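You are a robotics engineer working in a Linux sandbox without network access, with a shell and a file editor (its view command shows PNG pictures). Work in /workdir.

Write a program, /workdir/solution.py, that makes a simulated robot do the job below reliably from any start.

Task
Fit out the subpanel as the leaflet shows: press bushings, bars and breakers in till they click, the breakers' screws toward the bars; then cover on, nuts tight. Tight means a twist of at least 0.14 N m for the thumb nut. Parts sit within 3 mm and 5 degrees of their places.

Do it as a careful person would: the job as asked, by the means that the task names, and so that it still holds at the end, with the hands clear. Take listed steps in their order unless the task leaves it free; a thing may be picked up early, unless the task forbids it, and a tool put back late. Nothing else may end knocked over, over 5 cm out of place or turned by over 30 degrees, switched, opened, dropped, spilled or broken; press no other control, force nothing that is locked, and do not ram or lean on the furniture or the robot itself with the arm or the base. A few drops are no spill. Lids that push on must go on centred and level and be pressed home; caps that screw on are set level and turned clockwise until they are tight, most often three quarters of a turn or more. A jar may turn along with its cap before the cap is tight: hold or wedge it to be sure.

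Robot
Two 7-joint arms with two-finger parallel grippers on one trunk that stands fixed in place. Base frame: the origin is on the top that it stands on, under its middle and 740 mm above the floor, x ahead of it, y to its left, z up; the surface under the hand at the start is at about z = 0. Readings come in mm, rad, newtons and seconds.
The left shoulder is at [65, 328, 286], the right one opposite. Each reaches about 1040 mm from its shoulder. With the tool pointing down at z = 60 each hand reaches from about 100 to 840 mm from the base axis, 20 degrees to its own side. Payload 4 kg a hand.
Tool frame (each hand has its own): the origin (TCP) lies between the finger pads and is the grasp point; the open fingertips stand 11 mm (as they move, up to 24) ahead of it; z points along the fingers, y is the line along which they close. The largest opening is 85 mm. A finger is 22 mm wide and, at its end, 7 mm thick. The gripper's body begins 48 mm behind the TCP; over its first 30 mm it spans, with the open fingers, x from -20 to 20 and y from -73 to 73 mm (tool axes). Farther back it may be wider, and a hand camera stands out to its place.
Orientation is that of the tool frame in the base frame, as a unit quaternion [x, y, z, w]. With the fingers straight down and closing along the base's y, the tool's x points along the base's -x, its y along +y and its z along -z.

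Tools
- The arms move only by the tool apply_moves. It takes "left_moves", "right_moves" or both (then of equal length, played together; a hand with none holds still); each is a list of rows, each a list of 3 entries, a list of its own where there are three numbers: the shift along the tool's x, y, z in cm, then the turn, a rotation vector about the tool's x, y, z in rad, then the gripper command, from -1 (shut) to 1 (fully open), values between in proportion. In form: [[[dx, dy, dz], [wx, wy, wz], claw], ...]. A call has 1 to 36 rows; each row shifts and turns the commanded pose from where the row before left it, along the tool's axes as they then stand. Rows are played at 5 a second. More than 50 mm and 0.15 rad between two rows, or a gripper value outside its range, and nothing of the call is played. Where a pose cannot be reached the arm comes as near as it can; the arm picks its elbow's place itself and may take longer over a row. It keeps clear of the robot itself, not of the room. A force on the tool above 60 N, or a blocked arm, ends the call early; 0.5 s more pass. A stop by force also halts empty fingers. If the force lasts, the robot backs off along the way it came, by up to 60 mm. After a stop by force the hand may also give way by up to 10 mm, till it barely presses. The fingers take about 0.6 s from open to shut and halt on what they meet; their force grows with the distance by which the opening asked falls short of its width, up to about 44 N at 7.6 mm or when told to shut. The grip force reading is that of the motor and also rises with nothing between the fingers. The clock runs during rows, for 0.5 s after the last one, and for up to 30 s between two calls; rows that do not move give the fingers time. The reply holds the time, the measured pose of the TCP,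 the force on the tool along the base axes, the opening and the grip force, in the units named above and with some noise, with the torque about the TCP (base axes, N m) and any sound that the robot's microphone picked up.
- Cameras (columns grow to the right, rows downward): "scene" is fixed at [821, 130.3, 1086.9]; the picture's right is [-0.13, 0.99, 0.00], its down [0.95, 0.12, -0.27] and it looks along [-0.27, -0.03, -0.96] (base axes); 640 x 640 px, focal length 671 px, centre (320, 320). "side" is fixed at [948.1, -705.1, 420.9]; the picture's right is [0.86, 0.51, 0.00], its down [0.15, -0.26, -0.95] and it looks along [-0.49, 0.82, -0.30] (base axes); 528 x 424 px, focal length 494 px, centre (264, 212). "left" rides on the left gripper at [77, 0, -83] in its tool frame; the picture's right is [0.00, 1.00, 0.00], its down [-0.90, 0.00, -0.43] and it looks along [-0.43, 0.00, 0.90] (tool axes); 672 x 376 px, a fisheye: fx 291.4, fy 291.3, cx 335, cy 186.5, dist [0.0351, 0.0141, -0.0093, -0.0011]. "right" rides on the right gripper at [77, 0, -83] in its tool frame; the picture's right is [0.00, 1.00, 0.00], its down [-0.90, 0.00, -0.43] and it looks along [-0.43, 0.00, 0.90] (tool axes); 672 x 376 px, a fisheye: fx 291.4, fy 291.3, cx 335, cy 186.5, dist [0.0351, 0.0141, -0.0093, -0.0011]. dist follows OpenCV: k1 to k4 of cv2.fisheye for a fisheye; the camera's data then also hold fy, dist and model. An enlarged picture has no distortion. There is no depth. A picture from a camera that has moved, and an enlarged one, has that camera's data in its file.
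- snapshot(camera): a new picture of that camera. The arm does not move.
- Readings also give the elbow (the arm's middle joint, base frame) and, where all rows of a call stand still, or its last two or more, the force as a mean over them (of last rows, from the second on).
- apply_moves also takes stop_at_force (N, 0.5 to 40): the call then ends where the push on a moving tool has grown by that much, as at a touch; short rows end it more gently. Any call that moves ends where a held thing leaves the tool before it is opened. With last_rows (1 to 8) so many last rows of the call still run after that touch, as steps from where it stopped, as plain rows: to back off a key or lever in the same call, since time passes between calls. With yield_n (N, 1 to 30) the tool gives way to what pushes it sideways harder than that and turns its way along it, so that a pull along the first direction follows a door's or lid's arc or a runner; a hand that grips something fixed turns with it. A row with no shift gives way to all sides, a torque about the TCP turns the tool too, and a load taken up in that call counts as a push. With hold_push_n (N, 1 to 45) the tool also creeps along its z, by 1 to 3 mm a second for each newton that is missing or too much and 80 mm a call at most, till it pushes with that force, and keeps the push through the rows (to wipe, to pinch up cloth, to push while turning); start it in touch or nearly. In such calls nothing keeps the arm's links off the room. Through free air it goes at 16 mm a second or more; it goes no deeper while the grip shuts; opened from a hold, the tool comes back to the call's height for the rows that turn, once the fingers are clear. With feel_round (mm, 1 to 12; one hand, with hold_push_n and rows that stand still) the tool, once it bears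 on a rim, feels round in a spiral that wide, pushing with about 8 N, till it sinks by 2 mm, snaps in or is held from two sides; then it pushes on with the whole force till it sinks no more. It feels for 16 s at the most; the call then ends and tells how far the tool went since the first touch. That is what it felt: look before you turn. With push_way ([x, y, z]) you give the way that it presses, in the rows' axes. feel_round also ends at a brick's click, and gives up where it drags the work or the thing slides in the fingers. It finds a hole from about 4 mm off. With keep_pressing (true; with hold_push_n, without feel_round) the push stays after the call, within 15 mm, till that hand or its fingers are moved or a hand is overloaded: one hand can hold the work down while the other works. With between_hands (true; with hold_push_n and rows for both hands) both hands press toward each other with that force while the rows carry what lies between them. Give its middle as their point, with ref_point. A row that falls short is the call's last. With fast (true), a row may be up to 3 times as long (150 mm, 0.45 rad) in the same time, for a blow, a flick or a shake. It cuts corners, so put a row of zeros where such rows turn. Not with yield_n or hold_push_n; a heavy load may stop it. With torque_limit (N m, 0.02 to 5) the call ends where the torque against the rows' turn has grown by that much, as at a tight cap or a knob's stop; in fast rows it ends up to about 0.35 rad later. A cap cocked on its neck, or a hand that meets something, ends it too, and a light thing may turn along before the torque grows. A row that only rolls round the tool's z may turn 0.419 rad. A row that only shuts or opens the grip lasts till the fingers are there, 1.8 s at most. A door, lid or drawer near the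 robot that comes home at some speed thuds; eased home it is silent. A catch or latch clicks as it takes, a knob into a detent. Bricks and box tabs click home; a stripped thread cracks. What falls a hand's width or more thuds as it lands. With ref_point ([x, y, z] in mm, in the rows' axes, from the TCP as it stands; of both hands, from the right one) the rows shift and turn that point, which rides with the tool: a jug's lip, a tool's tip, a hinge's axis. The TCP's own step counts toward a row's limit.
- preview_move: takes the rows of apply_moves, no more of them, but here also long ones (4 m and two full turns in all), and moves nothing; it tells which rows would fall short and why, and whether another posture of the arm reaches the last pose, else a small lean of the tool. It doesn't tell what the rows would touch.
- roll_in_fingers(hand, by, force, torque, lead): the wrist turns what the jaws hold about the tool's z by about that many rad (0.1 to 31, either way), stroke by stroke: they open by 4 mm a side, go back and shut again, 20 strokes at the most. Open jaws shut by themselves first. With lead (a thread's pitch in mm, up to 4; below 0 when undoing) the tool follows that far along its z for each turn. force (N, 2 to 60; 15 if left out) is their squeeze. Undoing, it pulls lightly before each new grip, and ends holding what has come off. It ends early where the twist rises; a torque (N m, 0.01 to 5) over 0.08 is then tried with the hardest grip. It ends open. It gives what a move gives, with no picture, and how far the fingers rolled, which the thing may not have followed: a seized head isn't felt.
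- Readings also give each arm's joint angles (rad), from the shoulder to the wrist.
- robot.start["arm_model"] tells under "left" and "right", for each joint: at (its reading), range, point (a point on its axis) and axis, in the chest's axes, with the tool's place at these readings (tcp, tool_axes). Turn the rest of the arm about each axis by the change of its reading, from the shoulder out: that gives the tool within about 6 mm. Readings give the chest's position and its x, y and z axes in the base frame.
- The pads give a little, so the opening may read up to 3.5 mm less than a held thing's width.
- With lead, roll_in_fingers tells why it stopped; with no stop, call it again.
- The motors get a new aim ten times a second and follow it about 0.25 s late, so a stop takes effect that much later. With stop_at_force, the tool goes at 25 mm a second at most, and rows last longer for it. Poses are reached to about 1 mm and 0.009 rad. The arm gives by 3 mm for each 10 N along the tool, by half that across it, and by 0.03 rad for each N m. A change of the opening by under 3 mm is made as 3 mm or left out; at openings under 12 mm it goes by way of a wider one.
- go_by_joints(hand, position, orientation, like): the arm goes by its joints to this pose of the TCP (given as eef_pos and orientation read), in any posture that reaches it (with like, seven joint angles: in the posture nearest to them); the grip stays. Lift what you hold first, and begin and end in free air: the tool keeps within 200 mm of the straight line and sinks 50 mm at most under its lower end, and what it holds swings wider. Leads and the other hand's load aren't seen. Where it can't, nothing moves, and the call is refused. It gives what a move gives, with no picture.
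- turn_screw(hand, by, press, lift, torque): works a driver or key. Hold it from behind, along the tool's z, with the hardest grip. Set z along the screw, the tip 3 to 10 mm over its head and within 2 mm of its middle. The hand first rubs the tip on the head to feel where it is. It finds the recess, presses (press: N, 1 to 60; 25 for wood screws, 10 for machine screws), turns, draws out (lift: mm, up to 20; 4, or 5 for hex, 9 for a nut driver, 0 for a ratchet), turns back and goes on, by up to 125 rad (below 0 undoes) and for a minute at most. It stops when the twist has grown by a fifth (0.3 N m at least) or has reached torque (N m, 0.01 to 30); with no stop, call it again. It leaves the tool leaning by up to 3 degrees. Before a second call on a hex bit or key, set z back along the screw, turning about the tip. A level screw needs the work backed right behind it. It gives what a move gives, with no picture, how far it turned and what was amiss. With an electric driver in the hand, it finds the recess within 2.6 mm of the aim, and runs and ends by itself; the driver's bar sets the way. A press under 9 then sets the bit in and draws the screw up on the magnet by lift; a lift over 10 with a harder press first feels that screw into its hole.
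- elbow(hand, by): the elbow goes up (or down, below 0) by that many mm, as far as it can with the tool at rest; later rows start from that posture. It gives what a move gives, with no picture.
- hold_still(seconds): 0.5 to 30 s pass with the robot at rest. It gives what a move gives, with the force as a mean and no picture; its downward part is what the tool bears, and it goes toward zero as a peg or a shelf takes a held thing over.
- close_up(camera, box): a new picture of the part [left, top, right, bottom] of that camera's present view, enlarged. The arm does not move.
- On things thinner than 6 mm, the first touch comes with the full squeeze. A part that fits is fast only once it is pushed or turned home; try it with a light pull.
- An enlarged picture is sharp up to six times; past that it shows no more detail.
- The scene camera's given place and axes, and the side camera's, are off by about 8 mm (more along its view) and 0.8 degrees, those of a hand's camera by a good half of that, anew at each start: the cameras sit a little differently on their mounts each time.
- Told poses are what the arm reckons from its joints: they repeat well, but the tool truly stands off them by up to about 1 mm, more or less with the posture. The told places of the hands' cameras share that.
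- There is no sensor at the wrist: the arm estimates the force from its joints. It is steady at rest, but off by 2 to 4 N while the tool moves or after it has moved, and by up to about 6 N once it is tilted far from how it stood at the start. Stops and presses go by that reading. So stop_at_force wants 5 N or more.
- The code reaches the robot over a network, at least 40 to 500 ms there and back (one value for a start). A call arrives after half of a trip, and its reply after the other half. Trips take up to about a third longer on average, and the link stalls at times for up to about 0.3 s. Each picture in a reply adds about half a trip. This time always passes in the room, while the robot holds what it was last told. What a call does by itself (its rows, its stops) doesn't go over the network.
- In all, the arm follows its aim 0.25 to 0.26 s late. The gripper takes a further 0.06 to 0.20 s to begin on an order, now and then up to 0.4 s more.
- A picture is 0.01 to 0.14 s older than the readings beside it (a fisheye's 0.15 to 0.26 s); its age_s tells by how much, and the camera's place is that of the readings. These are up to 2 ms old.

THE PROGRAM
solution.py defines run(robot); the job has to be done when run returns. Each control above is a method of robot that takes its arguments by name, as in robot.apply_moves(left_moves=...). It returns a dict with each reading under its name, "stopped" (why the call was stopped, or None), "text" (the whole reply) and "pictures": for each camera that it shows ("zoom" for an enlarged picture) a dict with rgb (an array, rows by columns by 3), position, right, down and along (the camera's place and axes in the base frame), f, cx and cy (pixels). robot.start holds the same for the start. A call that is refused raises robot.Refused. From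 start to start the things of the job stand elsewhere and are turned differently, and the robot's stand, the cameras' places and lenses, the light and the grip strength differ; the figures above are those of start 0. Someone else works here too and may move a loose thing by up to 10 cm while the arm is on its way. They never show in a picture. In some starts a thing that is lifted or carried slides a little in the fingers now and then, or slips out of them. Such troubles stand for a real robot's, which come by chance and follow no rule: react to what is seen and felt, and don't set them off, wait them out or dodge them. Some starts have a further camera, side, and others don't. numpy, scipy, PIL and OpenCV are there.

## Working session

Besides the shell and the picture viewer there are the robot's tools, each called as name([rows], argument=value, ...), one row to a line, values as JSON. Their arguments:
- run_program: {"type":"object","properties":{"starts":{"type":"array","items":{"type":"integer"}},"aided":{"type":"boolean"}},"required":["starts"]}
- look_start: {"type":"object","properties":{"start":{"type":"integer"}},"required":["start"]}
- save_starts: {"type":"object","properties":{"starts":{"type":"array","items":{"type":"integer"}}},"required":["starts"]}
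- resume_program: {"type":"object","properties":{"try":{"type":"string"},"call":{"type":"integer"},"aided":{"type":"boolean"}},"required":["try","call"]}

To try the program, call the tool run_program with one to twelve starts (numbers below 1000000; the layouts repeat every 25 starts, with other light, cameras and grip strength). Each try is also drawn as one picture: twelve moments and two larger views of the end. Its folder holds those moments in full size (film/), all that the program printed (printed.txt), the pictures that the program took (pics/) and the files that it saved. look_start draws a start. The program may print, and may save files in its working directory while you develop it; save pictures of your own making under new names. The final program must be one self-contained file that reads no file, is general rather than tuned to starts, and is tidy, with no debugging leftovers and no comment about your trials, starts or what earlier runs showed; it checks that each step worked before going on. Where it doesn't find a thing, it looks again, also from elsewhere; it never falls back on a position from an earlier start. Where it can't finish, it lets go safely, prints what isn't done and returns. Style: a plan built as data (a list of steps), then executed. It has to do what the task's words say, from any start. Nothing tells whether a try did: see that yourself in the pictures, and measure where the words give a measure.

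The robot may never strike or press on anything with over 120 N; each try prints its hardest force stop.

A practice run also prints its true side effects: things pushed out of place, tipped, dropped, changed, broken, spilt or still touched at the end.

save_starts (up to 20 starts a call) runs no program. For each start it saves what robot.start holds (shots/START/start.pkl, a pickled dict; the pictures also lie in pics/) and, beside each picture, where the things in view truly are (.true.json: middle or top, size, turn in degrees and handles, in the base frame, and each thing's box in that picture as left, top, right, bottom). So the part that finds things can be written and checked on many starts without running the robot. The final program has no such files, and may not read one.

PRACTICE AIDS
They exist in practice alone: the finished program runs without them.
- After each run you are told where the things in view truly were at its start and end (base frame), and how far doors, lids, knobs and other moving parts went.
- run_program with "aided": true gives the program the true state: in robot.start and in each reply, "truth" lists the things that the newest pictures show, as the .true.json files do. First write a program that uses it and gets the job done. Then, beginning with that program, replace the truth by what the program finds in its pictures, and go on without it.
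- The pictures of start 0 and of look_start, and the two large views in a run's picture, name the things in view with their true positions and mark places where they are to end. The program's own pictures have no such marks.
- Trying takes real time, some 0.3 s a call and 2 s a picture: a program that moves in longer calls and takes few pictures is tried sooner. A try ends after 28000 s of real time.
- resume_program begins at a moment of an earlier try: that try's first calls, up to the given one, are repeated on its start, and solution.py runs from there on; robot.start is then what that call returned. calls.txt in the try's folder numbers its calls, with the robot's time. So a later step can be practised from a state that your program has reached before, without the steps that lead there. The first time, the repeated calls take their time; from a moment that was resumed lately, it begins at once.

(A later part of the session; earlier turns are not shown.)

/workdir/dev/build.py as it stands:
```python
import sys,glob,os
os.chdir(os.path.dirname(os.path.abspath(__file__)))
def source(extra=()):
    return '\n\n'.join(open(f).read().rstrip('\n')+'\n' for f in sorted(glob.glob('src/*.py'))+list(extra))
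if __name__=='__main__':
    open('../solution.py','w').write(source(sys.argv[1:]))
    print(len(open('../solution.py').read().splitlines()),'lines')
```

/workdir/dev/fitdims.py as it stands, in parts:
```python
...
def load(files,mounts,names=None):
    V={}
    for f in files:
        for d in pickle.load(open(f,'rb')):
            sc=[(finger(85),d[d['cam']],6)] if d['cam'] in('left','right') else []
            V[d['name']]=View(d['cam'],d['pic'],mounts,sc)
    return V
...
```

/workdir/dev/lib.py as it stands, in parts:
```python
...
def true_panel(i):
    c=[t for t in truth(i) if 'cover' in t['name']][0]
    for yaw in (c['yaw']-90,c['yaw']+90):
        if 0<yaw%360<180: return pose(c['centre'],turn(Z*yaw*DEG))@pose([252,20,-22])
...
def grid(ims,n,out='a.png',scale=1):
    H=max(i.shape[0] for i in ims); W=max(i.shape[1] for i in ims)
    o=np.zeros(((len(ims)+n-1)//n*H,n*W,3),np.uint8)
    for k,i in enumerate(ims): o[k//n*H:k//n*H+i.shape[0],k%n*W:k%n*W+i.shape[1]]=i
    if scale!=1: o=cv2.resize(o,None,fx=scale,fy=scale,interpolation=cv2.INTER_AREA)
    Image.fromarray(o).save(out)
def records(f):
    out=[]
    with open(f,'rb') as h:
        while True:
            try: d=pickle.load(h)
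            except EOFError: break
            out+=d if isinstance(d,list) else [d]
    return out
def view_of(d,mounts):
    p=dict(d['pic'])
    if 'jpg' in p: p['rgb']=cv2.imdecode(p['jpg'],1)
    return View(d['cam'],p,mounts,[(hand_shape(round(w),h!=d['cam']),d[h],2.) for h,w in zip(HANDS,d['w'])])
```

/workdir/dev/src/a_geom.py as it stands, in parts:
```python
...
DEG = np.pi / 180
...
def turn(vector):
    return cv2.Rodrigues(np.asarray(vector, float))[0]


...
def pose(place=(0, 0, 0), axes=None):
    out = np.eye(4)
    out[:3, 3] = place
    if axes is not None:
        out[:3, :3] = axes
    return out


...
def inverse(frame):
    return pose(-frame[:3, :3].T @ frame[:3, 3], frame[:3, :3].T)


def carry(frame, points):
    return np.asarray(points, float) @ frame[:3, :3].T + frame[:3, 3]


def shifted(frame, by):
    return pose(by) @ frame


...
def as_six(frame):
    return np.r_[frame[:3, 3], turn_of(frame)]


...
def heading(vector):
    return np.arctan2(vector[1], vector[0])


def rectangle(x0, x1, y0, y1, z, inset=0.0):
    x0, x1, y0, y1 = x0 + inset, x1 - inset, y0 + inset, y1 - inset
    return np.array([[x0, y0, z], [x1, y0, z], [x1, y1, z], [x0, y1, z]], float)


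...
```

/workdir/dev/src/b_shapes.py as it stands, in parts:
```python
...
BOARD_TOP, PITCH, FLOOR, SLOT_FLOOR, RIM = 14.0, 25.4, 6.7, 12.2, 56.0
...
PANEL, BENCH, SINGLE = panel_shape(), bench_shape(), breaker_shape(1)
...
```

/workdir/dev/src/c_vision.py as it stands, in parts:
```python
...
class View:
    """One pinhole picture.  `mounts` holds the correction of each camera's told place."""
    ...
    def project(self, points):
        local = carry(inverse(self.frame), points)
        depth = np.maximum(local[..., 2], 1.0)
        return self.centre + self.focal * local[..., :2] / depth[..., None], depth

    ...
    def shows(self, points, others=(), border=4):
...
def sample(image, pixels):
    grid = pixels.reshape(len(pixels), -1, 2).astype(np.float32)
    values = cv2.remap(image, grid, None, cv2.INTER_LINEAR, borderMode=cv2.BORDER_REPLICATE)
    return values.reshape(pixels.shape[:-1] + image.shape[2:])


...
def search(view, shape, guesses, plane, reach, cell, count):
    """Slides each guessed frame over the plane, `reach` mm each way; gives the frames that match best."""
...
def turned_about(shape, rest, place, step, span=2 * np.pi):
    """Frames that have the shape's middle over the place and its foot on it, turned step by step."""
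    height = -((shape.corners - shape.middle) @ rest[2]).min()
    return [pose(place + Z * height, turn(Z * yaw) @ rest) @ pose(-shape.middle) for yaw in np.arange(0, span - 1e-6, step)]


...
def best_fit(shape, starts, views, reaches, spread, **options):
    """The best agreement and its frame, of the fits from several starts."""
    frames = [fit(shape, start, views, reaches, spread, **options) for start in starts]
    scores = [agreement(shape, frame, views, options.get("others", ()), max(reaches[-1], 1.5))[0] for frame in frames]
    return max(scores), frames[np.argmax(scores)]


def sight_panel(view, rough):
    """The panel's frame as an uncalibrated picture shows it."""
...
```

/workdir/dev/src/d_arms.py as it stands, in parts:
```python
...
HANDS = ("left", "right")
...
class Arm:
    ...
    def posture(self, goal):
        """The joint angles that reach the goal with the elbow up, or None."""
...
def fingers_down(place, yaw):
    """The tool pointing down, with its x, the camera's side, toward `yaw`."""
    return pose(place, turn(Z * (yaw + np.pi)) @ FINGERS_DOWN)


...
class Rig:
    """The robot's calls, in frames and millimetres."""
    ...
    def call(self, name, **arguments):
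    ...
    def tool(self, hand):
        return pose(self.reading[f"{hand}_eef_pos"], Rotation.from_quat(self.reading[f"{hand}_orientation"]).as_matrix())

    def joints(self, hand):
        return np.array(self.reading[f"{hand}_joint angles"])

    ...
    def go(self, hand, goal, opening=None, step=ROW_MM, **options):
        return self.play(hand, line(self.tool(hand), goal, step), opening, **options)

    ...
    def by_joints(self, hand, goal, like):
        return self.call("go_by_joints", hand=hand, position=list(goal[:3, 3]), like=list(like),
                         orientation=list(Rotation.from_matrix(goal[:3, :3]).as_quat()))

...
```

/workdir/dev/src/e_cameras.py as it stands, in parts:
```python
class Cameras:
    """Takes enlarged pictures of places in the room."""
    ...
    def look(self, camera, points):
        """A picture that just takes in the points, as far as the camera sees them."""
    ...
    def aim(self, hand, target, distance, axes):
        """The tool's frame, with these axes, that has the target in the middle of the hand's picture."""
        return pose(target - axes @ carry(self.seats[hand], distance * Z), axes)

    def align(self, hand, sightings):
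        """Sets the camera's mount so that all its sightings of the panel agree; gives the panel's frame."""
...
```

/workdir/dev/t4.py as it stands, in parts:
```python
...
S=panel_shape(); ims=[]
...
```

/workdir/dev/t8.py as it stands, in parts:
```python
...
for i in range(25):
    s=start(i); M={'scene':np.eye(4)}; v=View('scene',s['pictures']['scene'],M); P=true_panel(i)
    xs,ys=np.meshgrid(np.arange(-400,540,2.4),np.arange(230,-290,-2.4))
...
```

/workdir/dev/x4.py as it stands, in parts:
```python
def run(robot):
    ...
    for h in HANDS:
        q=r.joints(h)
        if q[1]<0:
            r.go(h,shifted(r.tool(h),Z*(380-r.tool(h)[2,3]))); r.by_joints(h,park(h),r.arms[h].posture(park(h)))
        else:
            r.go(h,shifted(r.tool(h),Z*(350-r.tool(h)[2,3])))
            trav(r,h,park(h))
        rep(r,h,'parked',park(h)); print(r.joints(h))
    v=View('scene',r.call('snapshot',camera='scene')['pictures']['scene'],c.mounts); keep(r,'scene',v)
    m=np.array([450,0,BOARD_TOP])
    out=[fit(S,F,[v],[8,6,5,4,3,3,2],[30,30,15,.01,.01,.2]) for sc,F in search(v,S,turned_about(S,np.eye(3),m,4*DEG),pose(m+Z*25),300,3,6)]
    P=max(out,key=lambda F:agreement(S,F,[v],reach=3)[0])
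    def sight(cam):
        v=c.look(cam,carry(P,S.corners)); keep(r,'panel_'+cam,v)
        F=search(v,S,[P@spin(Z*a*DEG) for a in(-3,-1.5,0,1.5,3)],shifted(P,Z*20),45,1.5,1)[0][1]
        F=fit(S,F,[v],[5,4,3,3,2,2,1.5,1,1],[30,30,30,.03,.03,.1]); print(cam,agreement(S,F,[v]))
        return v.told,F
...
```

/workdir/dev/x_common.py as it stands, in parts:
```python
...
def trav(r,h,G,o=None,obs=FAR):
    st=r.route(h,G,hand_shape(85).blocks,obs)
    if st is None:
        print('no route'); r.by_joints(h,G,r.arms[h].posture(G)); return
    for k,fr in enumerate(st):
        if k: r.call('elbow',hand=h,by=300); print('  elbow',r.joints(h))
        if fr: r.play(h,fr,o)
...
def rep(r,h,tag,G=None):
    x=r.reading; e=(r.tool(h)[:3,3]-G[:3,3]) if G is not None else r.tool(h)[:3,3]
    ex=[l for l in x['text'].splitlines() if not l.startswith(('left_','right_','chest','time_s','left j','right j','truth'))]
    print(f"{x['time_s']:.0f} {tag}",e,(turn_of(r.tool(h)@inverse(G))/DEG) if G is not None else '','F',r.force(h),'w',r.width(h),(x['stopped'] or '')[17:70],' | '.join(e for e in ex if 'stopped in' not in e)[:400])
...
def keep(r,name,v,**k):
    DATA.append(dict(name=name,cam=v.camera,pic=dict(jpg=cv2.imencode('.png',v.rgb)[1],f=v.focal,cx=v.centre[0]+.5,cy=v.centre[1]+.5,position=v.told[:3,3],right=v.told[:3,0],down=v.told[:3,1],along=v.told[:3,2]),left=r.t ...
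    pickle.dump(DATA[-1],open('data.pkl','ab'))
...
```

```bash
cd /workdir/dev; cat > x5.py <<'E'
TILES=[(x,y) for y in (-155,70,295) for x in (-270,-50,170,390,610)]
def run(robot):
    import sys; sys.stdout=open('log.txt','w',buffering=1)
    r=Rig(robot); t0=time.time(); c=Cameras(r); S=PANEL
    def park(h):
        az=65*DEG*(1 if h=='left' else -1); a=r.arms[h]
        return fingers_down(np.r_[a.shoulder[:2]+430*np.array([np.cos(az),np.sin(az)]),350],az)
    for h in HANDS:
        q=r.joints(h); print(q)
        if q[1]<0:
            r.go(h,shifted(r.tool(h),Z*(380-r.tool(h)[2,3]))); r.by_joints(h,park(h),r.arms[h].posture(park(h)))
        else:
            r.go(h,shifted(r.tool(h),Z*(350-r.tool(h)[2,3])))
            trav(r,h,park(h))
        rep(r,h,'parked',park(h)); print(r.joints(h))
    v=View('scene',r.call('snapshot',camera='scene')['pictures']['scene'],c.mounts); keep(r,'scene',v)
    m=np.array([450,0,BOARD_TOP])
    sc,P=best_fit(S,[F for _,F in search(v,S,turned_about(S,np.eye(3),m,4*DEG),pose(m+Z*25),300,3,6)],[v],[8,6,5,4,3,3,3],[30,30,.1,.01,.01,.2])
    def sight(cam):
        v=c.look(cam,carry(P,S.corners)); keep(r,'panel_'+cam,v)
        a,F=sight_panel(v,P); print(cam,a)
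        return v.told,F
    told,seen=sight('scene'); Ps=[]
    for h in HANDS:
        az=heading(P[:3,3]-r.arms[h].shoulder); sg=1 if h=='left' else -1; ss=[]
        for yaw,lean in((70,0),(0,-22),(-70,0)):
            G=c.aim(h,P[:3,3]+Z*25,270,turn(Z*(az+sg*yaw*DEG))@turn(Y*lean*DEG)@fingers_down((0,0,0),0)[:3,:3])
            if not ss: trav(r,h,shifted(G,Z*(350-G[2,3])))
            trav(r,h,G); ss.append(sight(h))
        try: Ps.append(c.align(h,ss))
        except Trouble as e: print(e)
        r.go(h,shifted(r.tool(h),Z*(350-r.tool(h)[2,3]))); trav(r,h,park(h))
    P=pose(np.mean([p[:3,3] for p in Ps],0),turn(Z*heading(sum(p[:3,0] for p in Ps))))
    c.mounts['scene']=inverse(told)@P@inverse(seen)@told
    pickle.dump((c.mounts,P),open('cal.pkl','wb'))
    for x,y in TILES:
        keep(r,'tile',c.look('scene',carry(P,rectangle(x-165,x+165,y-165,y+165,20))),at=(x,y))
    print('end',time.time()-t0,r.reading['time_s'])
E
python build.py x_common.py x5.py
```

```text
880 lines
```

run_program(starts=[0,1,2,4,5,6,7,9,12,13,16,17])

```text
start 0: the program ran to its end; ended at 77 s after 41 calls; force stops 0; side effects: none; picture: runs/012_start0/film.png
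truly, at the start (base frame, mm): subpanel cover middle [455.0, -202.0, 36.0], turned 180.0 degrees; cable bushing middle [627.0, -117.0, 22.0], turned 78.0 degrees; cable bushing middle [610.0, 10.0, 22.0], turned 90.0 degrees; cable bushing middle [621.0, -38.0, 22.0], turned 8.0 degrees; neutral terminal bar middle [610.0, 255.0, 25.0], turned 90.0 degrees; ground terminal bar middle [648.0, 372.0, 21.0], turned -142.0 degrees; double breaker middle [390.0, 355.0, 47.0], turned 90.0 degrees; grey single breaker middle [287.0, 309.0, 20.0], turned 180.0 degrees; black single breaker middle [515.0, 330.0, 47.0], turned 90.0 degrees; black single breaker middle [390.0, 220.0, 47.0], turned 90.0 degrees; white single breaker middle [515.0, 220.0, 47.0], turned 90.0 degrees; grey single breaker middle [497.0, 467.0, 12.0], turned -31.0 degrees; black single breaker middle [515.0, 275.0, 47.0], turned 90.0 degrees; thumb nut middle [603.0, 79.0, 20.0], turned -168.0 degrees; thumb nut middle [610.0, 177.0, 20.0], turned 90.0 degrees; leaflet middle [181.0, -25.0, 133.0], turned 88.0 degrees
truly, at the end (base frame, mm): subpanel cover middle [455.0, -202.0, 36.0], turned 180.0 degrees; cable bushing middle [627.0, -117.0, 22.0], turned 78.0 degrees; cable bushing middle [610.0, 10.0, 22.0], turned 90.0 degrees; cable bushing middle [621.0, -38.0, 22.0], turned 8.0 degrees; neutral terminal bar middle [610.0, 255.0, 25.0], turned 90.0 degrees; ground terminal bar middle [648.0, 372.0, 21.0], turned -142.0 degrees; double breaker middle [390.0, 355.0, 47.0], turned 90.0 degrees; grey single breaker middle [287.0, 309.0, 20.0], turned 180.0 degrees; black single breaker middle [515.0, 330.0, 47.0], turned 90.0 degrees; black single breaker middle [390.0, 220.0, 47.0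], turned 90.0 degrees; white single breaker middle [515.0, 220.0, 47.0], turned 90.0 degrees; grey single breaker middle [497.0, 467.0, 12.0], turned -31.0 degrees; black single breaker middle [515.0, 275.0, 47.0], turned 90.0 degrees; thumb nut middle [603.0, 79.0, 20.0], turned -168.0 degrees; thumb nut middle [610.0, 177.0, 20.0], turned 90.0 degrees; scrap tray middle [300.0, 495.0, 13.0], turned 90.0 degrees

start 1: the program ran to its end; ended at 79 s after 41 calls; force stops 0; side effects: none; picture: runs/012_start1/film.png
truly, at the start (base frame, mm): subpanel cover middle [606.0, -175.0, 36.0], turned -135.0 degrees; cable bushing middle [656.0, 22.0, 22.0], turned -87.0 degrees; cable bushing middle [703.0, -33.0, 22.0], turned 50.0 degrees; cable bushing middle [472.0, 123.0, 22.0], turned -147.0 degrees; neutral terminal bar middle [392.0, 258.0, 25.0], turned 135.0 degrees; ground terminal bar middle [251.0, 375.0, 7.0], turned 24.0 degrees; double breaker middle [166.0, 173.0, 47.0], turned 135.0 degrees; grey single breaker middle [223.0, 117.0, 47.0], turned 135.0 degrees; black single breaker middle [272.0, 244.0, 47.0], turned 135.0 degrees; black single breaker middle [262.0, 78.0, 47.0], turned 135.0 degrees; white single breaker middle [350.0, 166.0, 47.0], turned 135.0 degrees; grey single breaker middle [207.0, 310.0, 23.0], turned 135.0 degrees; black single breaker middle [311.0, 205.0, 47.0], turned 135.0 degrees; thumb nut middle [518.0, 149.0, 20.0], turned 131.0 degrees; thumb nut middle [448.0, 203.0, 20.0], turned 135.0 degrees; subpanel box middle [414.0, -11.0, 49.0], turned 135.0 degrees
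truly, at the end (base frame, mm): subpanel cover middle [606.0, -175.0, 36.0], turned -135.0 degrees; cable bushing middle [656.0, 22.0, 22.0], turned -87.0 degrees; cable bushing middle [703.0, -33.0, 22.0], turned 50.0 degrees; cable bushing middle [472.0, 123.0, 22.0], turned -147.0 degrees; neutral terminal bar middle [392.0, 258.0, 25.0], turned 135.0 degrees; ground terminal bar middle [251.0, 375.0, 7.0], turned 24.0 degrees; double breaker middle [166.0, 173.0, 47.0], turned 135.0 degrees; grey single breaker middle [223.0, 117.0, 47.0], turned 135.0 degrees; black single breaker middle [272.0, 244.0, 47.0], turned 135.0 degrees; black single breaker middle [262.0, 78.0, 47.0], turned 135.0 degrees; white single breaker middle [350.0, 166.0, 47.0], turned 135.0 degrees; grey single breaker middle [207.0, 310.0, 23.0], turned 135.0 degrees; black single breaker middle [311.0, 205.0, 47.0], turned 135.0 degrees; thumb nut middle [518.0, 149.0, 20.0], turned 131.0 degrees; thumb nut middle [448.0, 203.0, 20.0], turned 135.0 degrees

start 2: the program ran to its end; ended at 84 s after 41 calls; force stops 0; side effects: none; picture: runs/012_start2/film.png
truly, at the start (base frame, mm): subpanel cover middle [285.0, -146.0, 36.0], turned 135.0 degrees; cable bushing middle [499.0, -174.0, 22.0], turned -77.0 degrees; cable bushing middle [656.0, -1.0, 22.0], turned -36.0 degrees; cable bushing middle [410.0, -244.0, 22.0], turned -30.0 degrees; neutral terminal bar middle [743.0, 60.0, 21.0], turned -178.0 degrees; ground terminal bar middle [804.0, 169.0, 21.0], turned -161.0 degrees; double breaker middle [633.0, 294.0, 47.0], turned 45.0 degrees; grey single breaker middle [555.0, 350.0, 21.0], turned 135.0 degrees; black single breaker middle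 [760.0, 275.0, 21.0], turned 45.0 degrees; black single breaker middle [537.0, 198.0, 47.0], turned 45.0 degrees; white single breaker middle [599.0, 119.0, 26.0], turned 50.0 degrees; grey single breaker middle [685.0, 338.0, 21.0], turned 45.0 degrees; black single breaker middle [697.0, 193.0, 26.0], turned -111.0 degrees; thumb nut middle [549.0, -45.0, 20.0], turned -62.0 degrees; thumb nut middle [598.0, -18.0, 20.0], turned -19.0 degrees; leaflet middle [273.0, 219.0, 133.0], turned 44.0 degrees
truly, at the end (base frame, mm): subpanel cover middle [285.0, -146.0, 36.0], turned 135.0 degrees; cable bushing middle [499.0, -174.0, 22.0], turned -77.0 degrees; cable bushing middle [656.0, -1.0, 22.0], turned -36.0 degrees; cable bushing middle [410.0, -244.0, 22.0], turned -30.0 degrees; neutral terminal bar middle [743.0, 60.0, 21.0], turned -178.0 degrees; ground terminal bar middle [804.0, 169.0, 21.0], turned -161.0 degrees; double breaker middle [633.0, 294.0, 47.0], turned 45.0 degrees; grey single breaker middle [555.0, 350.0, 21.0], turned 135.0 degrees; black single breaker middle [760.0, 275.0, 21.0], turned 45.0 degrees; black single breaker middle [537.0, 198.0, 47.0], turned 45.0 degrees; white single breaker middle [599.0, 119.0, 26.0], turned 50.0 degrees; grey single breaker middle [685.0, 338.0, 21.0], turned 45.0 degrees; black single breaker middle [697.0, 193.0, 26.0], turned -111.0 degrees; thumb nut middle [549.0, -45.0, 20.0], turned -62.0 degrees; thumb nut middle [598.0, -18.0, 20.0], turned -19.0 degrees

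start 4: the program ran to its end; ended at 71 s after 41 calls; force stops 0; side effects: none; picture: runs/012_start4/film.png
truly, at the start (base frame, mm): subpanel cover middle [455.0, -202.0, 36.0], turned 180.0 degrees; cable bushing middle [573.0, -39.0, 22.0], turned -95.0 degrees; cable bushing middle [597.0, 120.0, 22.0], turned -180.0 degrees; cable bushing middle [618.0, 32.0, 22.0], turned 64.0 degrees; neutral terminal bar middle [630.0, 336.0, 21.0], turned 169.0 degrees; ground terminal bar middle [665.0, 421.0, 7.0], turned 180.0 degrees; double breaker middle [390.0, 355.0, 47.0], turned 90.0 degrees; grey single breaker middle [419.0, 226.0, 26.0], turned 74.0 degrees; black single breaker middle [427.0, 439.0, 19.0], turned 75.0 degrees; black single breaker middle [292.0, 322.0, 21.0], turned 180.0 degrees; white single breaker middle [515.0, 220.0, 47.0], turned 90.0 degrees; grey single breaker middle [501.0, 432.0, 21.0], turned 90.0 degrees; black single breaker middle [512.0, 321.0, 26.0], turned -74.0 degrees; thumb nut middle [628.0, -30.0, 20.0], turned 2.0 degrees; thumb nut middle [610.0, 177.0, 20.0], turned 90.0 degrees; leaflet middle [177.0, 24.0, 133.0], turned 92.0 degrees
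truly, at the end (base frame, mm): subpanel cover middle [455.0, -202.0, 36.0], turned 180.0 degrees; cable bushing middle [573.0, -39.0, 22.0], turned -95.0 degrees; cable bushing middle [597.0, 120.0, 22.0], turned -180.0 degrees; cable bushing middle [618.0, 32.0, 22.0], turned 64.0 degrees; neutral terminal bar middle [630.0, 336.0, 21.0], turned 169.0 degrees; ground terminal bar middle [665.0, 421.0, 7.0], turned 180.0 degrees; double breaker middle [390.0, 355.0, 47.0], turned 90.0 degrees; grey single breaker middle [419.0, 226.0, 26.0], turned 74.0 degrees; black single breaker middle [427.0, 439.0, 19.0], turned 75.0 degrees; black single breaker middle [292.0, 322.0, 21.0], turned 180.0 degrees; white single breaker middle [515.0, 220.0, 47.0], turned 90.0 degrees; grey single breaker middle [501.0, 432.0, 21.0], turned 90.0 degrees; black single breaker middle [512.0, 321.0, 26.0], turned -74.0 degrees; thumb nut middle [628.0, -30.0, 20.0], turned 2.0 degrees; thumb nut middle [610.0, 177.0, 20.0], turned 90.0 degrees; scrap tray middle [300.0, 495.0, 13.0], turned 90.0 degrees

start 5: the program ran to its end; ended at 69 s after 41 calls; force stops 0; side effects: none; picture: runs/012_start5/film.png
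truly, at the start (base frame, mm): subpanel cover middle [250.0, -182.0, 36.0], turned 135.0 degrees; cable bushing middle [587.0, -3.0, 22.0], turned 5.0 degrees; cable bushing middle [537.0, -149.0, 22.0], turned -65.0 degrees; cable bushing middle [529.0, -73.0, 22.0], turned -90.0 degrees; neutral terminal bar middle [743.0, 108.0, 21.0], turned -134.0 degrees; ground terminal bar middle [841.0, 112.0, 11.0], turned -89.0 degrees; double breaker middle [584.0, 266.0, 39.0], turned -39.0 degrees; grey single breaker middle [508.0, 232.0, 26.0], turned -166.0 degrees; black single breaker middle [752.0, 241.0, 12.0], turned 59.0 degrees; black single breaker middle [502.0, 163.0, 47.0], turned 45.0 degrees; white single breaker middle [648.0, 68.0, 26.0], turned 36.0 degrees; grey single breaker middle [695.0, 211.0, 26.0], turned -116.0 degrees; black single breaker middle [566.0, 168.0, 26.0], turned -70.0 degrees; thumb nut middle [475.0, -127.0, 20.0], turned 53.0 degrees; thumb nut middle [646.0, -19.0, 20.0], turned 102.0 degrees; leaflet middle [292.0, 243.0, 133.0], turned 45.0 degrees
truly, at the end (base frame, mm): subpanel cover middle [250.0, -182.0, 36.0], turned 135.0 degrees; cable bushing middle [587.0, -3.0, 22.0], turned 5.0 degrees; cable bushing middle [537.0, -149.0, 22.0], turned -65.0 degrees; cable bushing middle [529.0, -73.0, 22.0], turned -90.0 degrees; neutral terminal bar middle [743.0, 108.0, 21.0], turned -134.0 degrees; ground terminal bar middle [841.0, 112.0, 11.0], turned -89.0 degrees; double breaker middle [584.0, 266.0, 39.0], turned -39.0 degrees; grey single breaker middle [508.0, 232.0, 26.0], turned -166.0 degrees; black single breaker middle [752.0, 241.0, 12.0], turned 59.0 degrees; black single breaker middle [502.0,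 163.0, 47.0], turned 45.0 degrees; white single breaker middle [648.0, 68.0, 26.0], turned 36.0 degrees; grey single breaker middle [695.0, 211.0, 26.0], turned -116.0 degrees; black single breaker middle [566.0, 168.0, 26.0], turned -70.0 degrees; thumb nut middle [475.0, -127.0, 20.0], turned 53.0 degrees; thumb nut middle [646.0, -19.0, 20.0], turned 102.0 degrees

start 6: the program ran to its end; ended at 73 s after 39 calls; force stops 0; side effects: none; picture: runs/012_start6/film.png
truly, at the start (base frame, mm): subpanel cover middle [455.0, -202.0, 36.0], turned 180.0 degrees; cable bushing middle [610.0, -50.0, 22.0], turned 90.0 degrees; cable bushing middle [610.0, 10.0, 22.0], turned 90.0 degrees; cable bushing middle [610.0, 70.0, 22.0], turned 90.0 degrees; neutral terminal bar middle [610.0, 255.0, 25.0], turned 90.0 degrees; ground terminal bar middle [674.0, 127.0, 14.0], turned 120.0 degrees; double breaker middle [390.0, 355.0, 47.0], turned 90.0 degrees; grey single breaker middle [390.0, 275.0, 47.0], turned 90.0 degrees; black single breaker middle [528.0, 400.0, 26.0], turned 98.0 degrees; black single breaker middle [305.0, 322.0, 24.0], turned 180.0 degrees; white single breaker middle [515.0, 220.0, 47.0], turned 90.0 degrees; grey single breaker middle [426.0, 443.0, 16.0], turned 115.0 degrees; black single breaker middle [515.0, 275.0, 47.0], turned 90.0 degrees; thumb nut middle [610.0, 125.0, 20.0], turned 90.0 degrees; thumb nut middle [610.0, 177.0, 20.0], turned 90.0 degrees; subpanel box middle [435.0, 50.0, 49.0], turned 90.0 degrees
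truly, at the end (base frame, mm): subpanel cover middle [455.0, -202.0, 36.0], turned 180.0 degrees; cable bushing middle [610.0, -50.0, 22.0], turned 90.0 degrees; cable bushing middle [610.0, 10.0, 22.0], turned 90.0 degrees; cable bushing middle [610.0, 70.0, 22.0], turned 90.0 degrees; neutral terminal bar middle [610.0, 255.0, 25.0], turned 90.0 degrees; ground terminal bar middle [674.0, 127.0, 14.0], turned 120.0 degrees; double breaker middle [390.0, 355.0, 47.0], turned 90.0 degrees; grey single breaker middle [390.0, 275.0, 47.0], turned 90.0 degrees; black single breaker middle [528.0, 400.0, 26.0], turned 98.0 degrees; black single breaker middle [305.0, 322.0, 24.0], turned 180.0 degrees; white single breaker middle [515.0, 220.0, 47.0], turned 90.0 degrees; grey single breaker middle [426.0, 443.0, 16.0], turned 115.0 degrees; black single breaker middle [515.0, 275.0, 47.0], turned 90.0 degrees; thumb nut middle [610.0, 125.0, 20.0], turned 90.0 degrees; thumb nut middle [610.0, 177.0, 20.0], turned 90.0 degrees; scrap tray middle [300.0, 495.0, 13.0], turned 90.0 degrees

start 7: the program ran to its end; ended at 86 s after 42 calls; force stops 0; side effects: none; picture: runs/012_start7/film.png
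truly, at the start (base frame, mm): subpanel cover middle [455.0, -202.0, 36.0], turned -180.0 degrees; cable bushing middle [614.0, -35.0, 22.0], turned -91.0 degrees; cable bushing middle [626.0, -151.0, 22.0], turned 177.0 degrees; cable bushing middle [632.0, 99.0, 22.0], turned 41.0 degrees; neutral terminal bar middle [610.0, 255.0, 25.0], turned 90.0 degrees; ground terminal bar middle [664.0, 254.0, 17.0], turned 156.0 degrees; double breaker middle [390.0, 355.0, 47.0], turned 90.0 degrees; grey single breaker middle [325.0, 293.0, 26.0], turned 177.0 degrees; black single breaker middle [515.0, 330.0, 47.0], turned 90.0 degrees; black single breaker middle [390.0, 220.0, 47.0], turned 90.0 degrees; white single breaker middle [515.0, 220.0, 47.0], turned 90.0 degrees; grey single breaker middle [414.0, 454.0, 18.0], turned 86.0 degrees; black single breaker middle [515.0, 275.0, 47.0], turned 90.0 degrees; thumb nut middle [579.0, 133.0, 20.0], turned 180.0 degrees; thumb nut middle [610.0, 177.0, 20.0], turned 90.0 degrees; subpanel box middle [435.0, 50.0, 49.0], turned 90.0 degrees
truly, at the end (base frame, mm): subpanel cover middle [455.0, -202.0, 36.0], turned -180.0 degrees; cable bushing middle [614.0, -35.0, 22.0], turned -91.0 degrees; cable bushing middle [626.0, -151.0, 22.0], turned 177.0 degrees; cable bushing middle [632.0, 99.0, 22.0], turned 41.0 degrees; neutral terminal bar middle [610.0, 255.0, 25.0], turned 90.0 degrees; ground terminal bar middle [664.0, 254.0, 17.0], turned 156.0 degrees; double breaker middle [390.0, 355.0, 47.0], turned 90.0 degrees; grey single breaker middle [325.0, 293.0, 26.0], turned 177.0 degrees; black single breaker middle [515.0, 330.0, 47.0], turned 90.0 degrees; black single breaker middle [390.0, 220.0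, 47.0], turned 90.0 degrees; white single breaker middle [515.0, 220.0, 47.0], turned 90.0 degrees; grey single breaker middle [414.0, 454.0, 18.0], turned 86.0 degrees; black single breaker middle [515.0, 275.0, 47.0], turned 90.0 degrees; thumb nut middle [579.0, 133.0, 20.0], turned 180.0 degrees; thumb nut middle [610.0, 177.0, 20.0], turned 90.0 degrees; scrap tray middle [300.0, 495.0, 13.0], turned 90.0 degrees

start 9: the program ran to its end; ended at 64 s after 41 calls; force stops 0; side effects: none; picture: runs/012_start9/film.png
truly, at the start (base frame, mm): subpanel cover middle [455.0, -202.0, 36.0], turned -180.0 degrees; cable bushing middle [616.0, 11.0, 22.0], turned -100.0 degrees; cable bushing middle [568.0, -73.0, 22.0], turned -171.0 degrees; cable bushing middle [610.0, 70.0, 22.0], turned 90.0 degrees; neutral terminal bar middle [610.0, 255.0, 25.0], turned 90.0 degrees; ground terminal bar middle [662.0, 251.0, 18.0], turned 139.0 degrees; double breaker middle [340.0, 361.0, 39.0], turned -3.0 degrees; grey single breaker middle [375.0, 268.0, 26.0], turned 95.0 degrees; black single breaker middle [515.0, 330.0, 47.0], turned 90.0 degrees; black single breaker middle [390.0, 220.0, 47.0], turned 90.0 degrees; white single breaker middle [515.0, 220.0, 47.0], turned 90.0 degrees; grey single breaker middle [515.0, 385.0, 47.0], turned 90.0 degrees; black single breaker middle [517.0, 464.0, 12.0], turned -65.0 degrees; thumb nut middle [628.0, 146.0, 20.0], turned -42.0 degrees; thumb nut middle [532.0, 284.0, 20.0], turned -50.0 degrees; subpanel box middle [435.0, 50.0, 49.0], turned 90.0 degrees
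truly, at the end (base frame, mm): subpanel cover middle [455.0, -202.0, 36.0], turned -180.0 degrees; cable bushing middle [616.0, 11.0, 22.0], turned -100.0 degrees; cable bushing middle [568.0, -73.0, 22.0], turned -171.0 degrees; cable bushing middle [610.0, 70.0, 22.0], turned 90.0 degrees; neutral terminal bar middle [610.0, 255.0, 25.0], turned 90.0 degrees; ground terminal bar middle [662.0, 251.0, 18.0], turned 139.0 degrees; double breaker middle [340.0, 361.0, 39.0], turned -3.0 degrees; grey single breaker middle [375.0, 268.0, 26.0], turned 95.0 degrees; black single breaker middle [515.0, 330.0, 47.0], turned 90.0 degrees; black single breaker middle [390.0, 220.0, 47.0], turned 90.0 degrees; white single breaker middle [515.0, 220.0, 47.0], turned 90.0 degrees; grey single breaker middle [515.0, 385.0, 47.0], turned 90.0 degrees; black single breaker middle [517.0, 464.0, 12.0], turned -65.0 degrees; thumb nut middle [628.0, 146.0, 20.0], turned -42.0 degrees; thumb nut middle [532.0, 284.0, 20.0], turned -50.0 degrees; scrap tray middle [300.0, 495.0, 13.0], turned 90.0 degrees

start 12: the program ran to its end; ended at 83 s after 41 calls; force stops 0; side effects: none; picture: runs/012_start12/film.png
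truly, at the start (base frame, mm): subpanel cover middle [606.0, -175.0, 36.0], turned -135.0 degrees; cable bushing middle [636.0, 28.0, 22.0], turned 108.0 degrees; cable bushing middle [566.0, 85.0, 22.0], turned 135.0 degrees; cable bushing middle [523.0, 127.0, 22.0], turned 135.0 degrees; neutral terminal bar middle [368.0, 278.0, 21.0], turned 61.0 degrees; ground terminal bar middle [277.0, 303.0, 21.0], turned 51.0 degrees; double breaker middle [149.0, 149.0, 39.0], turned -7.0 degrees; grey single breaker middle [223.0, 117.0, 47.0], turned 135.0 degrees; black single breaker middle [156.0, 279.0, 21.0], turned 135.0 degrees; black single breaker middle [239.0, 64.0, 26.0], turned -17.0 degrees; white single breaker middle [350.0, 153.0, 26.0], turned 142.0 degrees; grey single breaker middle [214.0, 330.0, 22.0], turned 135.0 degrees; black single breaker middle [219.0, 243.0, 26.0], turned -52.0 degrees; thumb nut middle [515.0, 77.0, 20.0], turned 101.0 degrees; thumb nut middle [424.0, 199.0, 20.0], turned -88.0 degrees; leaflet middle [265.0, -226.0, 133.0], turned 134.0 degrees
truly, at the end (base frame, mm): subpanel cover middle [606.0, -175.0, 36.0], turned -135.0 degrees; cable bushing middle [636.0, 28.0, 22.0], turned 108.0 degrees; cable bushing middle [566.0, 85.0, 22.0], turned 135.0 degrees; cable bushing middle [523.0, 127.0, 22.0], turned 135.0 degrees; neutral terminal bar middle [368.0, 278.0, 21.0], turned 61.0 degrees; ground terminal bar middle [277.0, 303.0, 21.0], turned 51.0 degrees; double breaker middle [149.0, 149.0, 39.0], turned -7.0 degrees; grey single breaker middle [223.0, 117.0, 47.0], turned 135.0 degrees; black single breaker middle [156.0, 279.0, 21.0], turned 135.0 degrees; black single breaker middle [239.0, 64.0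, 26.0], turned -17.0 degrees; white single breaker middle [350.0, 153.0, 26.0], turned 142.0 degrees; grey single breaker middle [214.0, 330.0, 22.0], turned 135.0 degrees; black single breaker middle [219.0, 243.0, 26.0], turned -52.0 degrees; thumb nut middle [515.0, 77.0, 20.0], turned 101.0 degrees; thumb nut middle [424.0, 199.0, 20.0], turned -88.0 degrees

start 13: the program ran to its end; ended at 70 s after 40 calls; force stops 0; side effects: none; picture: runs/012_start13/film.png
truly, at the start (base frame, mm): subpanel cover middle [250.0, -182.0, 36.0], turned 135.0 degrees; cable bushing middle [437.0, -240.0, 22.0], turned -22.0 degrees; cable bushing middle [528.0, -121.0, 22.0], turned -98.0 degrees; cable bushing middle [563.0, -54.0, 22.0], turned -21.0 degrees; neutral terminal bar middle [666.0, 23.0, 21.0], turned -62.0 degrees; ground terminal bar middle [782.0, 58.0, 17.0], turned -156.0 degrees; double breaker middle [597.0, 258.0, 47.0], turned 45.0 degrees; grey single breaker middle [541.0, 202.0, 47.0], turned 45.0 degrees; black single breaker middle [659.0, 196.0, 26.0], turned -4.0 degrees; black single breaker middle [523.0, 157.0, 26.0], turned -154.0 degrees; white single breaker middle [590.0, 74.0, 47.0], turned 45.0 degrees; grey single breaker middle [686.0, 289.0, 20.0], turned 24.0 degrees; black single breaker middle [629.0, 113.0, 47.0], turned 45.0 degrees; thumb nut middle [467.0, -187.0, 20.0], turned 81.0 degrees; thumb nut middle [627.0, -23.0, 20.0], turned 45.0 degrees; subpanel box middle [414.0, 11.0, 49.0], turned 45.0 degrees
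truly, at the end (base frame, mm): subpanel cover middle [250.0, -182.0, 36.0], turned 135.0 degrees; cable bushing middle [437.0, -240.0, 22.0], turned -22.0 degrees; cable bushing middle [528.0, -121.0, 22.0], turned -98.0 degrees; cable bushing middle [563.0, -54.0, 22.0], turned -21.0 degrees; neutral terminal bar middle [666.0, 23.0, 21.0], turned -62.0 degrees; ground terminal bar middle [782.0, 58.0, 17.0], turned -156.0 degrees; double breaker middle [597.0, 258.0, 47.0], turned 45.0 degrees; grey single breaker middle [541.0, 202.0, 47.0], turned 45.0 degrees; black single breaker middle [659.0, 196.0, 26.0], turned -4.0 degrees; black single breaker middle [523.0, 157.0, 26.0], turned -154.0 degrees; white single breaker middle [590.0, 74.0, 47.0], turned 45.0 degrees; grey single breaker middle [686.0, 289.0, 20.0], turned 24.0 degrees; black single breaker middle [629.0, 113.0, 47.0], turned 45.0 degrees; thumb nut middle [467.0, -187.0, 20.0], turned 81.0 degrees; thumb nut middle [627.0, -23.0, 20.0], turned 45.0 degrees

start 16: the program ran to its end; ended at 70 s after 41 calls; force stops 0; side effects: none; picture: runs/012_start16/film.png
truly, at the start (base frame, mm): subpanel cover middle [250.0, -182.0, 36.0], turned 135.0 degrees; cable bushing middle [459.0, -156.0, 22.0], turned 177.0 degrees; cable bushing middle [523.0, -144.0, 22.0], turned 81.0 degrees; cable bushing middle [458.0, -225.0, 22.0], turned 150.0 degrees; neutral terminal bar middle [676.0, 65.0, 21.0], turned -133.0 degrees; ground terminal bar middle [791.0, 199.0, 7.0], turned -37.0 degrees; double breaker middle [597.0, 258.0, 47.0], turned 45.0 degrees; grey single breaker middle [516.0, 313.0, 22.0], turned 135.0 degrees; black single breaker middle [632.0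, 164.0, 26.0], turned -38.0 degrees; black single breaker middle [534.0, 152.0, 26.0], turned 177.0 degrees; white single breaker middle [590.0, 74.0, 47.0], turned 45.0 degrees; grey single breaker middle [707.0, 191.0, 47.0], turned 45.0 degrees; black single breaker middle [703.0, 295.0, 12.0], turned 37.0 degrees; thumb nut middle [632.0, -44.0, 20.0], turned -114.0 degrees; thumb nut middle [712.0, 31.0, 20.0], turned 12.0 degrees; leaflet middle [240.0, 195.0, 133.0], turned 46.0 degrees
truly, at the end (base frame, mm): subpanel cover middle [250.0, -182.0, 36.0], turned 135.0 degrees; cable bushing middle [459.0, -156.0, 22.0], turned 177.0 degrees; cable bushing middle [523.0, -144.0, 22.0], turned 81.0 degrees; cable bushing middle [458.0, -225.0, 22.0], turned 150.0 degrees; neutral terminal bar middle [676.0, 65.0, 21.0], turned -133.0 degrees; ground terminal bar middle [791.0, 199.0, 7.0], turned -37.0 degrees; double breaker middle [597.0, 258.0, 47.0], turned 45.0 degrees; grey single breaker middle [516.0, 313.0, 22.0], turned 135.0 degrees; black single breaker middle [632.0, 164.0, 26.0], turned -38.0 degrees; black single breaker middle [534.0, 152.0, 26.0], turned 177.0 degrees; white single breaker middle [590.0, 74.0, 47.0], turned 45.0 degrees; grey single breaker middle [707.0, 191.0, 47.0], turned 45.0 degrees; black single breaker middle [703.0, 295.0, 12.0], turned 37.0 degrees; thumb nut middle [632.0, -44.0, 20.0], turned -114.0 degrees; thumb nut middle [712.0, 31.0, 20.0], turned 12.0 degrees

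start 17: the program ran to its end; ended at 78 s after 39 calls; force stops 0; side effects: none; picture: runs/012_start17/film.png
truly, at the start (base frame, mm): subpanel cover middle [250.0, -182.0, 36.0], turned 135.0 degrees; cable bushing middle [618.0, -20.0, 22.0], turned 85.0 degrees; cable bushing middle [540.0, -88.0, 22.0], turned -152.0 degrees; cable bushing middle [442.0, -223.0, 22.0], turned 152.0 degrees; neutral terminal bar middle [703.0, 116.0, 21.0], turned -40.0 degrees; ground terminal bar middle [777.0, 74.0, 21.0], turned 43.0 degrees; double breaker middle [597.0, 258.0, 47.0], turned 45.0 degrees; grey single breaker middle [521.0, 301.0, 23.0], turned 135.0 degrees; black single breaker middle [721.0, 192.0, 26.0], turned 39.0 degrees; black single breaker middle [514.0, 176.0, 26.0], turned -140.0 degrees; white single breaker middle [590.0, 74.0, 47.0], turned 45.0 degrees; grey single breaker middle [677.0, 281.0, 20.0], turned 45.0 degrees; black single breaker middle [629.0, 113.0, 47.0], turned 45.0 degrees; thumb nut middle [494.0, -157.0, 20.0], turned 137.0 degrees; thumb nut middle [449.0, -139.0, 20.0], turned 66.0 degrees; subpanel box middle [414.0, 11.0, 49.0], turned 45.0 degrees
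truly, at the end (base frame, mm): subpanel cover middle [250.0, -182.0, 36.0], turned 135.0 degrees; cable bushing middle [618.0, -20.0, 22.0], turned 85.0 degrees; cable bushing middle [540.0, -88.0, 22.0], turned -152.0 degrees; cable bushing middle [442.0, -223.0, 22.0], turned 152.0 degrees; neutral terminal bar middle [703.0, 116.0, 21.0], turned -40.0 degrees; ground terminal bar middle [777.0, 74.0, 21.0], turned 43.0 degrees; double breaker middle [597.0, 258.0, 47.0], turned 45.0 degrees; grey single breaker middle [521.0, 301.0, 23.0], turned 135.0 degrees; black single breaker middle [721.0, 192.0, 26.0], turned 39.0 degrees; black single breaker middle [514.0, 176.0, 26.0], turned -140.0 degrees; white single breaker middle [590.0, 74.0, 47.0], turned 45.0 degrees; grey single breaker middle [677.0, 281.0, 20.0], turned 45.0 degrees; black single breaker middle [629.0, 113.0, 47.0], turned 45.0 degrees; thumb nut middle [494.0, -157.0, 20.0], turned 137.0 degrees; thumb nut middle [449.0, -139.0, 20.0], turned 66.0 degrees
```

```bash
cd /workdir/dev; for i in 0 1 2 4 5 6 7 9 12 13 16 17; do echo -n "$i: "; grep -E '^(scene|left|right|the|end|no route)' ../runs/012_start$i/log.txt | awk '{ if ($1=="end"||$1=="the"||$1=="no") printf "%s ", $0; else printf "%.2f ", $2}'; echo; done
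cat > t9.py <<'E'
from lib import *
for i in (0,1,2,4,5,6,7,9,12,13,16,17):
    M,P=pickle.load(open(f'../runs/012_start{i}/cal.pkl','rb')); R=records(f'../runs/012_start{i}/data.pkl'); o=[]
    wood=np.array([(x,y,0) for x in np.arange(-150,151,10.) for y in np.arange(-150,121,10.) if abs(x)>135 or abs(y)>108])
    for d in R[1:]:
        v=view_of(d,M)
        if not(d['name'].startswith('panel') or d['at']==(-50,-155)): continue
        p=carry(P,wood); s=v.shows(p,[(PANEL,P,1)])
        r,g,b=np.log(np.median(sample(v.rgb,v.project(p[s])[0]),0)+10.)
        o.append('%.2f %.2f %.2f|'%(r-g,b-g,(r+g+b)/3))
    print(i,*[o[k] for k in (0,7,1,2,3,4,5)],(as_six(inverse(true_panel(i))@P)*[1,1,1,1e3,1e3,1e3])[[0,1,2,5]].round(1))
M,P=pickle.load(open(f'../runs/012_start5/cal.pkl','rb')); R=records(f'../runs/012_start5/data.pkl')
grid([view_of(d,M).rgb for d in R if d['name']=='tile'],5,scale=.55)
E
python t9.py
```

```text
0: 0.96 0.85 0.91 0.92 0.90 0.90 0.91 end 152.55871152877808 71.2 
1: 0.94 0.82 0.90 0.84 0.91 0.93 0.91 end 171.52840852737427 73.0 
2: 0.96 0.90 0.91 0.87 0.91 0.94 0.92 end 173.06170463562012 76.9 
4: no route 0.95 0.90 0.92 0.92 0.91 0.92 0.91 end 152.28489303588867 69.2 
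5: 0.95 0.88 0.92 0.84 0.82 0.91 0.81 end 147.98080325126648 67.2 
6: 0.94 0.90 0.92 0.93 0.88 0.89 0.88 end 157.50957369804382 68.0 
7: no route 0.93 0.83 0.83 0.86 0.94 0.92 0.90 end 156.96265625953674 77.7 
9: 0.96 0.91 0.92 0.91 0.93 0.90 0.89 end 137.95577597618103 61.7 
12: no route 0.94 0.87 0.92 0.89 0.92 0.93 0.90 end 157.37869954109192 74.2 
13: 0.95 0.91 0.93 0.89 0.89 0.95 0.91 end 142.23202538490295 66.5 
16: 0.92 0.91 0.94 0.92 0.87 0.92 0.89 end 140.32226943969727 67.9 
17: 0.95 0.92 0.91 0.90 0.89 0.93 0.91 end 154.45435523986816 71.4 
0 0.16 -0.23 5.04| 0.15 -0.24 5.19| 0.16 -0.27 4.85| 0.14 -0.23 5.33| 0.11 -0.16 5.11| 0.15 -0.29 5.14| 0.12 -0.24 5.38| [0.7 0.9 0.1 1.5]
1 0.25 -0.26 5.10| 0.26 -0.30 5.19| 0.17 -0.33 4.89| 0.14 -0.25 5.37| 0.11 -0.19 5.35| 0.15 -0.24 5.13| 0.13 -0.25 5.41| [ 1.4 -0.7 -0.3  1. ]
2 0.12 -0.24 5.20| 0.12 -0.25 5.27| 0.11 -0.26 4.99| 0.11 -0.24 5.19| 0.09 -0.25 5.05| 0.13 -0.32 4.78| 0.11 -0.25 5.19| [-1.2 -0.4  0.3 -4.5]
4 0.12 -0.24 5.14| 0.16 -0.24 5.13| 0.13 -0.33 4.78| 0.08 -0.24 5.17| 0.15 -0.23 4.94| 0.18 -0.32 4.89| 0.15 -0.27 5.14| [-1.2 -0.8  0.4  1.1]
5 0.13 -0.21 5.01| 0.13 -0.25 5.08| 0.09 -0.24 5.12| 0.14 -0.23 5.12| 0.06 -0.19 4.88| 0.13 -0.31 4.68| 0.18 -0.18 5.08| [-0.2  0.3 -0.3 -3.9]
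6 0.12 -0.20 5.22| 0.12 -0.20 5.27| 0.15 -0.25 4.96| 0.13 -0.21 5.33| 0.13 -0.17 5.12| 0.13 -0.24 5.02| 0.11 -0.20 5.27| [ 0.1 -1.5 -0.  -4.1]
7 0.09 -0.25 5.16| 0.10 -0.23 5.17| 0.16 -0.32 4.99| 0.15 -0.27 5.24| 0.04 -0.15 4.91| 0.14 -0.31 4.93| 0.12 -0.26 5.33| [ 1.2 -0.9  0.3  3.2]
9 0.20 -0.23 5.11| 0.19 -0.28 5.22| 0.21 -0.33 4.78| 0.19 -0.27 5.22| 0.20 -0.23 4.92| 0.12 -0.28 4.95| 0.12 -0.23 5.19| [-0.4  0.5  0.4 -2.4]
12 0.10 -0.19 5.20| 0.10 -0.20 5.27| 0.14 -0.25 4.96| 0.12 -0.20 5.36| 0.05 -0.08 5.17| 0.17 -0.24 5.07| 0.17 -0.24 5.33| [ 0.1  0.1 -0.5  1. ]
13 0.11 -0.18 5.20| 0.09 -0.17 5.25| 0.10 -0.20 5.05| 0.10 -0.22 5.37| 0.11 -0.24 5.22| 0.10 -0.29 4.66| 0.09 -0.22 5.25| [-0.7 -0.2 -0.7 -2.3]
16 0.11 -0.13 5.12| 0.08 -0.22 5.23| 0.15 -0.29 4.89| 0.13 -0.29 5.12| 0.14 -0.33 4.83| 0.18 -0.26 4.74| 0.10 -0.20 5.44| [ 0.3  1.4 -0.6 -1.1]
17 0.07 -0.21 5.13| 0.09 -0.21 5.17| 0.06 -0.20 5.05| 0.07 -0.22 5.28| 0.07 -0.21 5.23| 0.13 -0.33 4.68| 0.11 -0.24 5.18| [ 0.1  0.6  0.4 -2.4]
```

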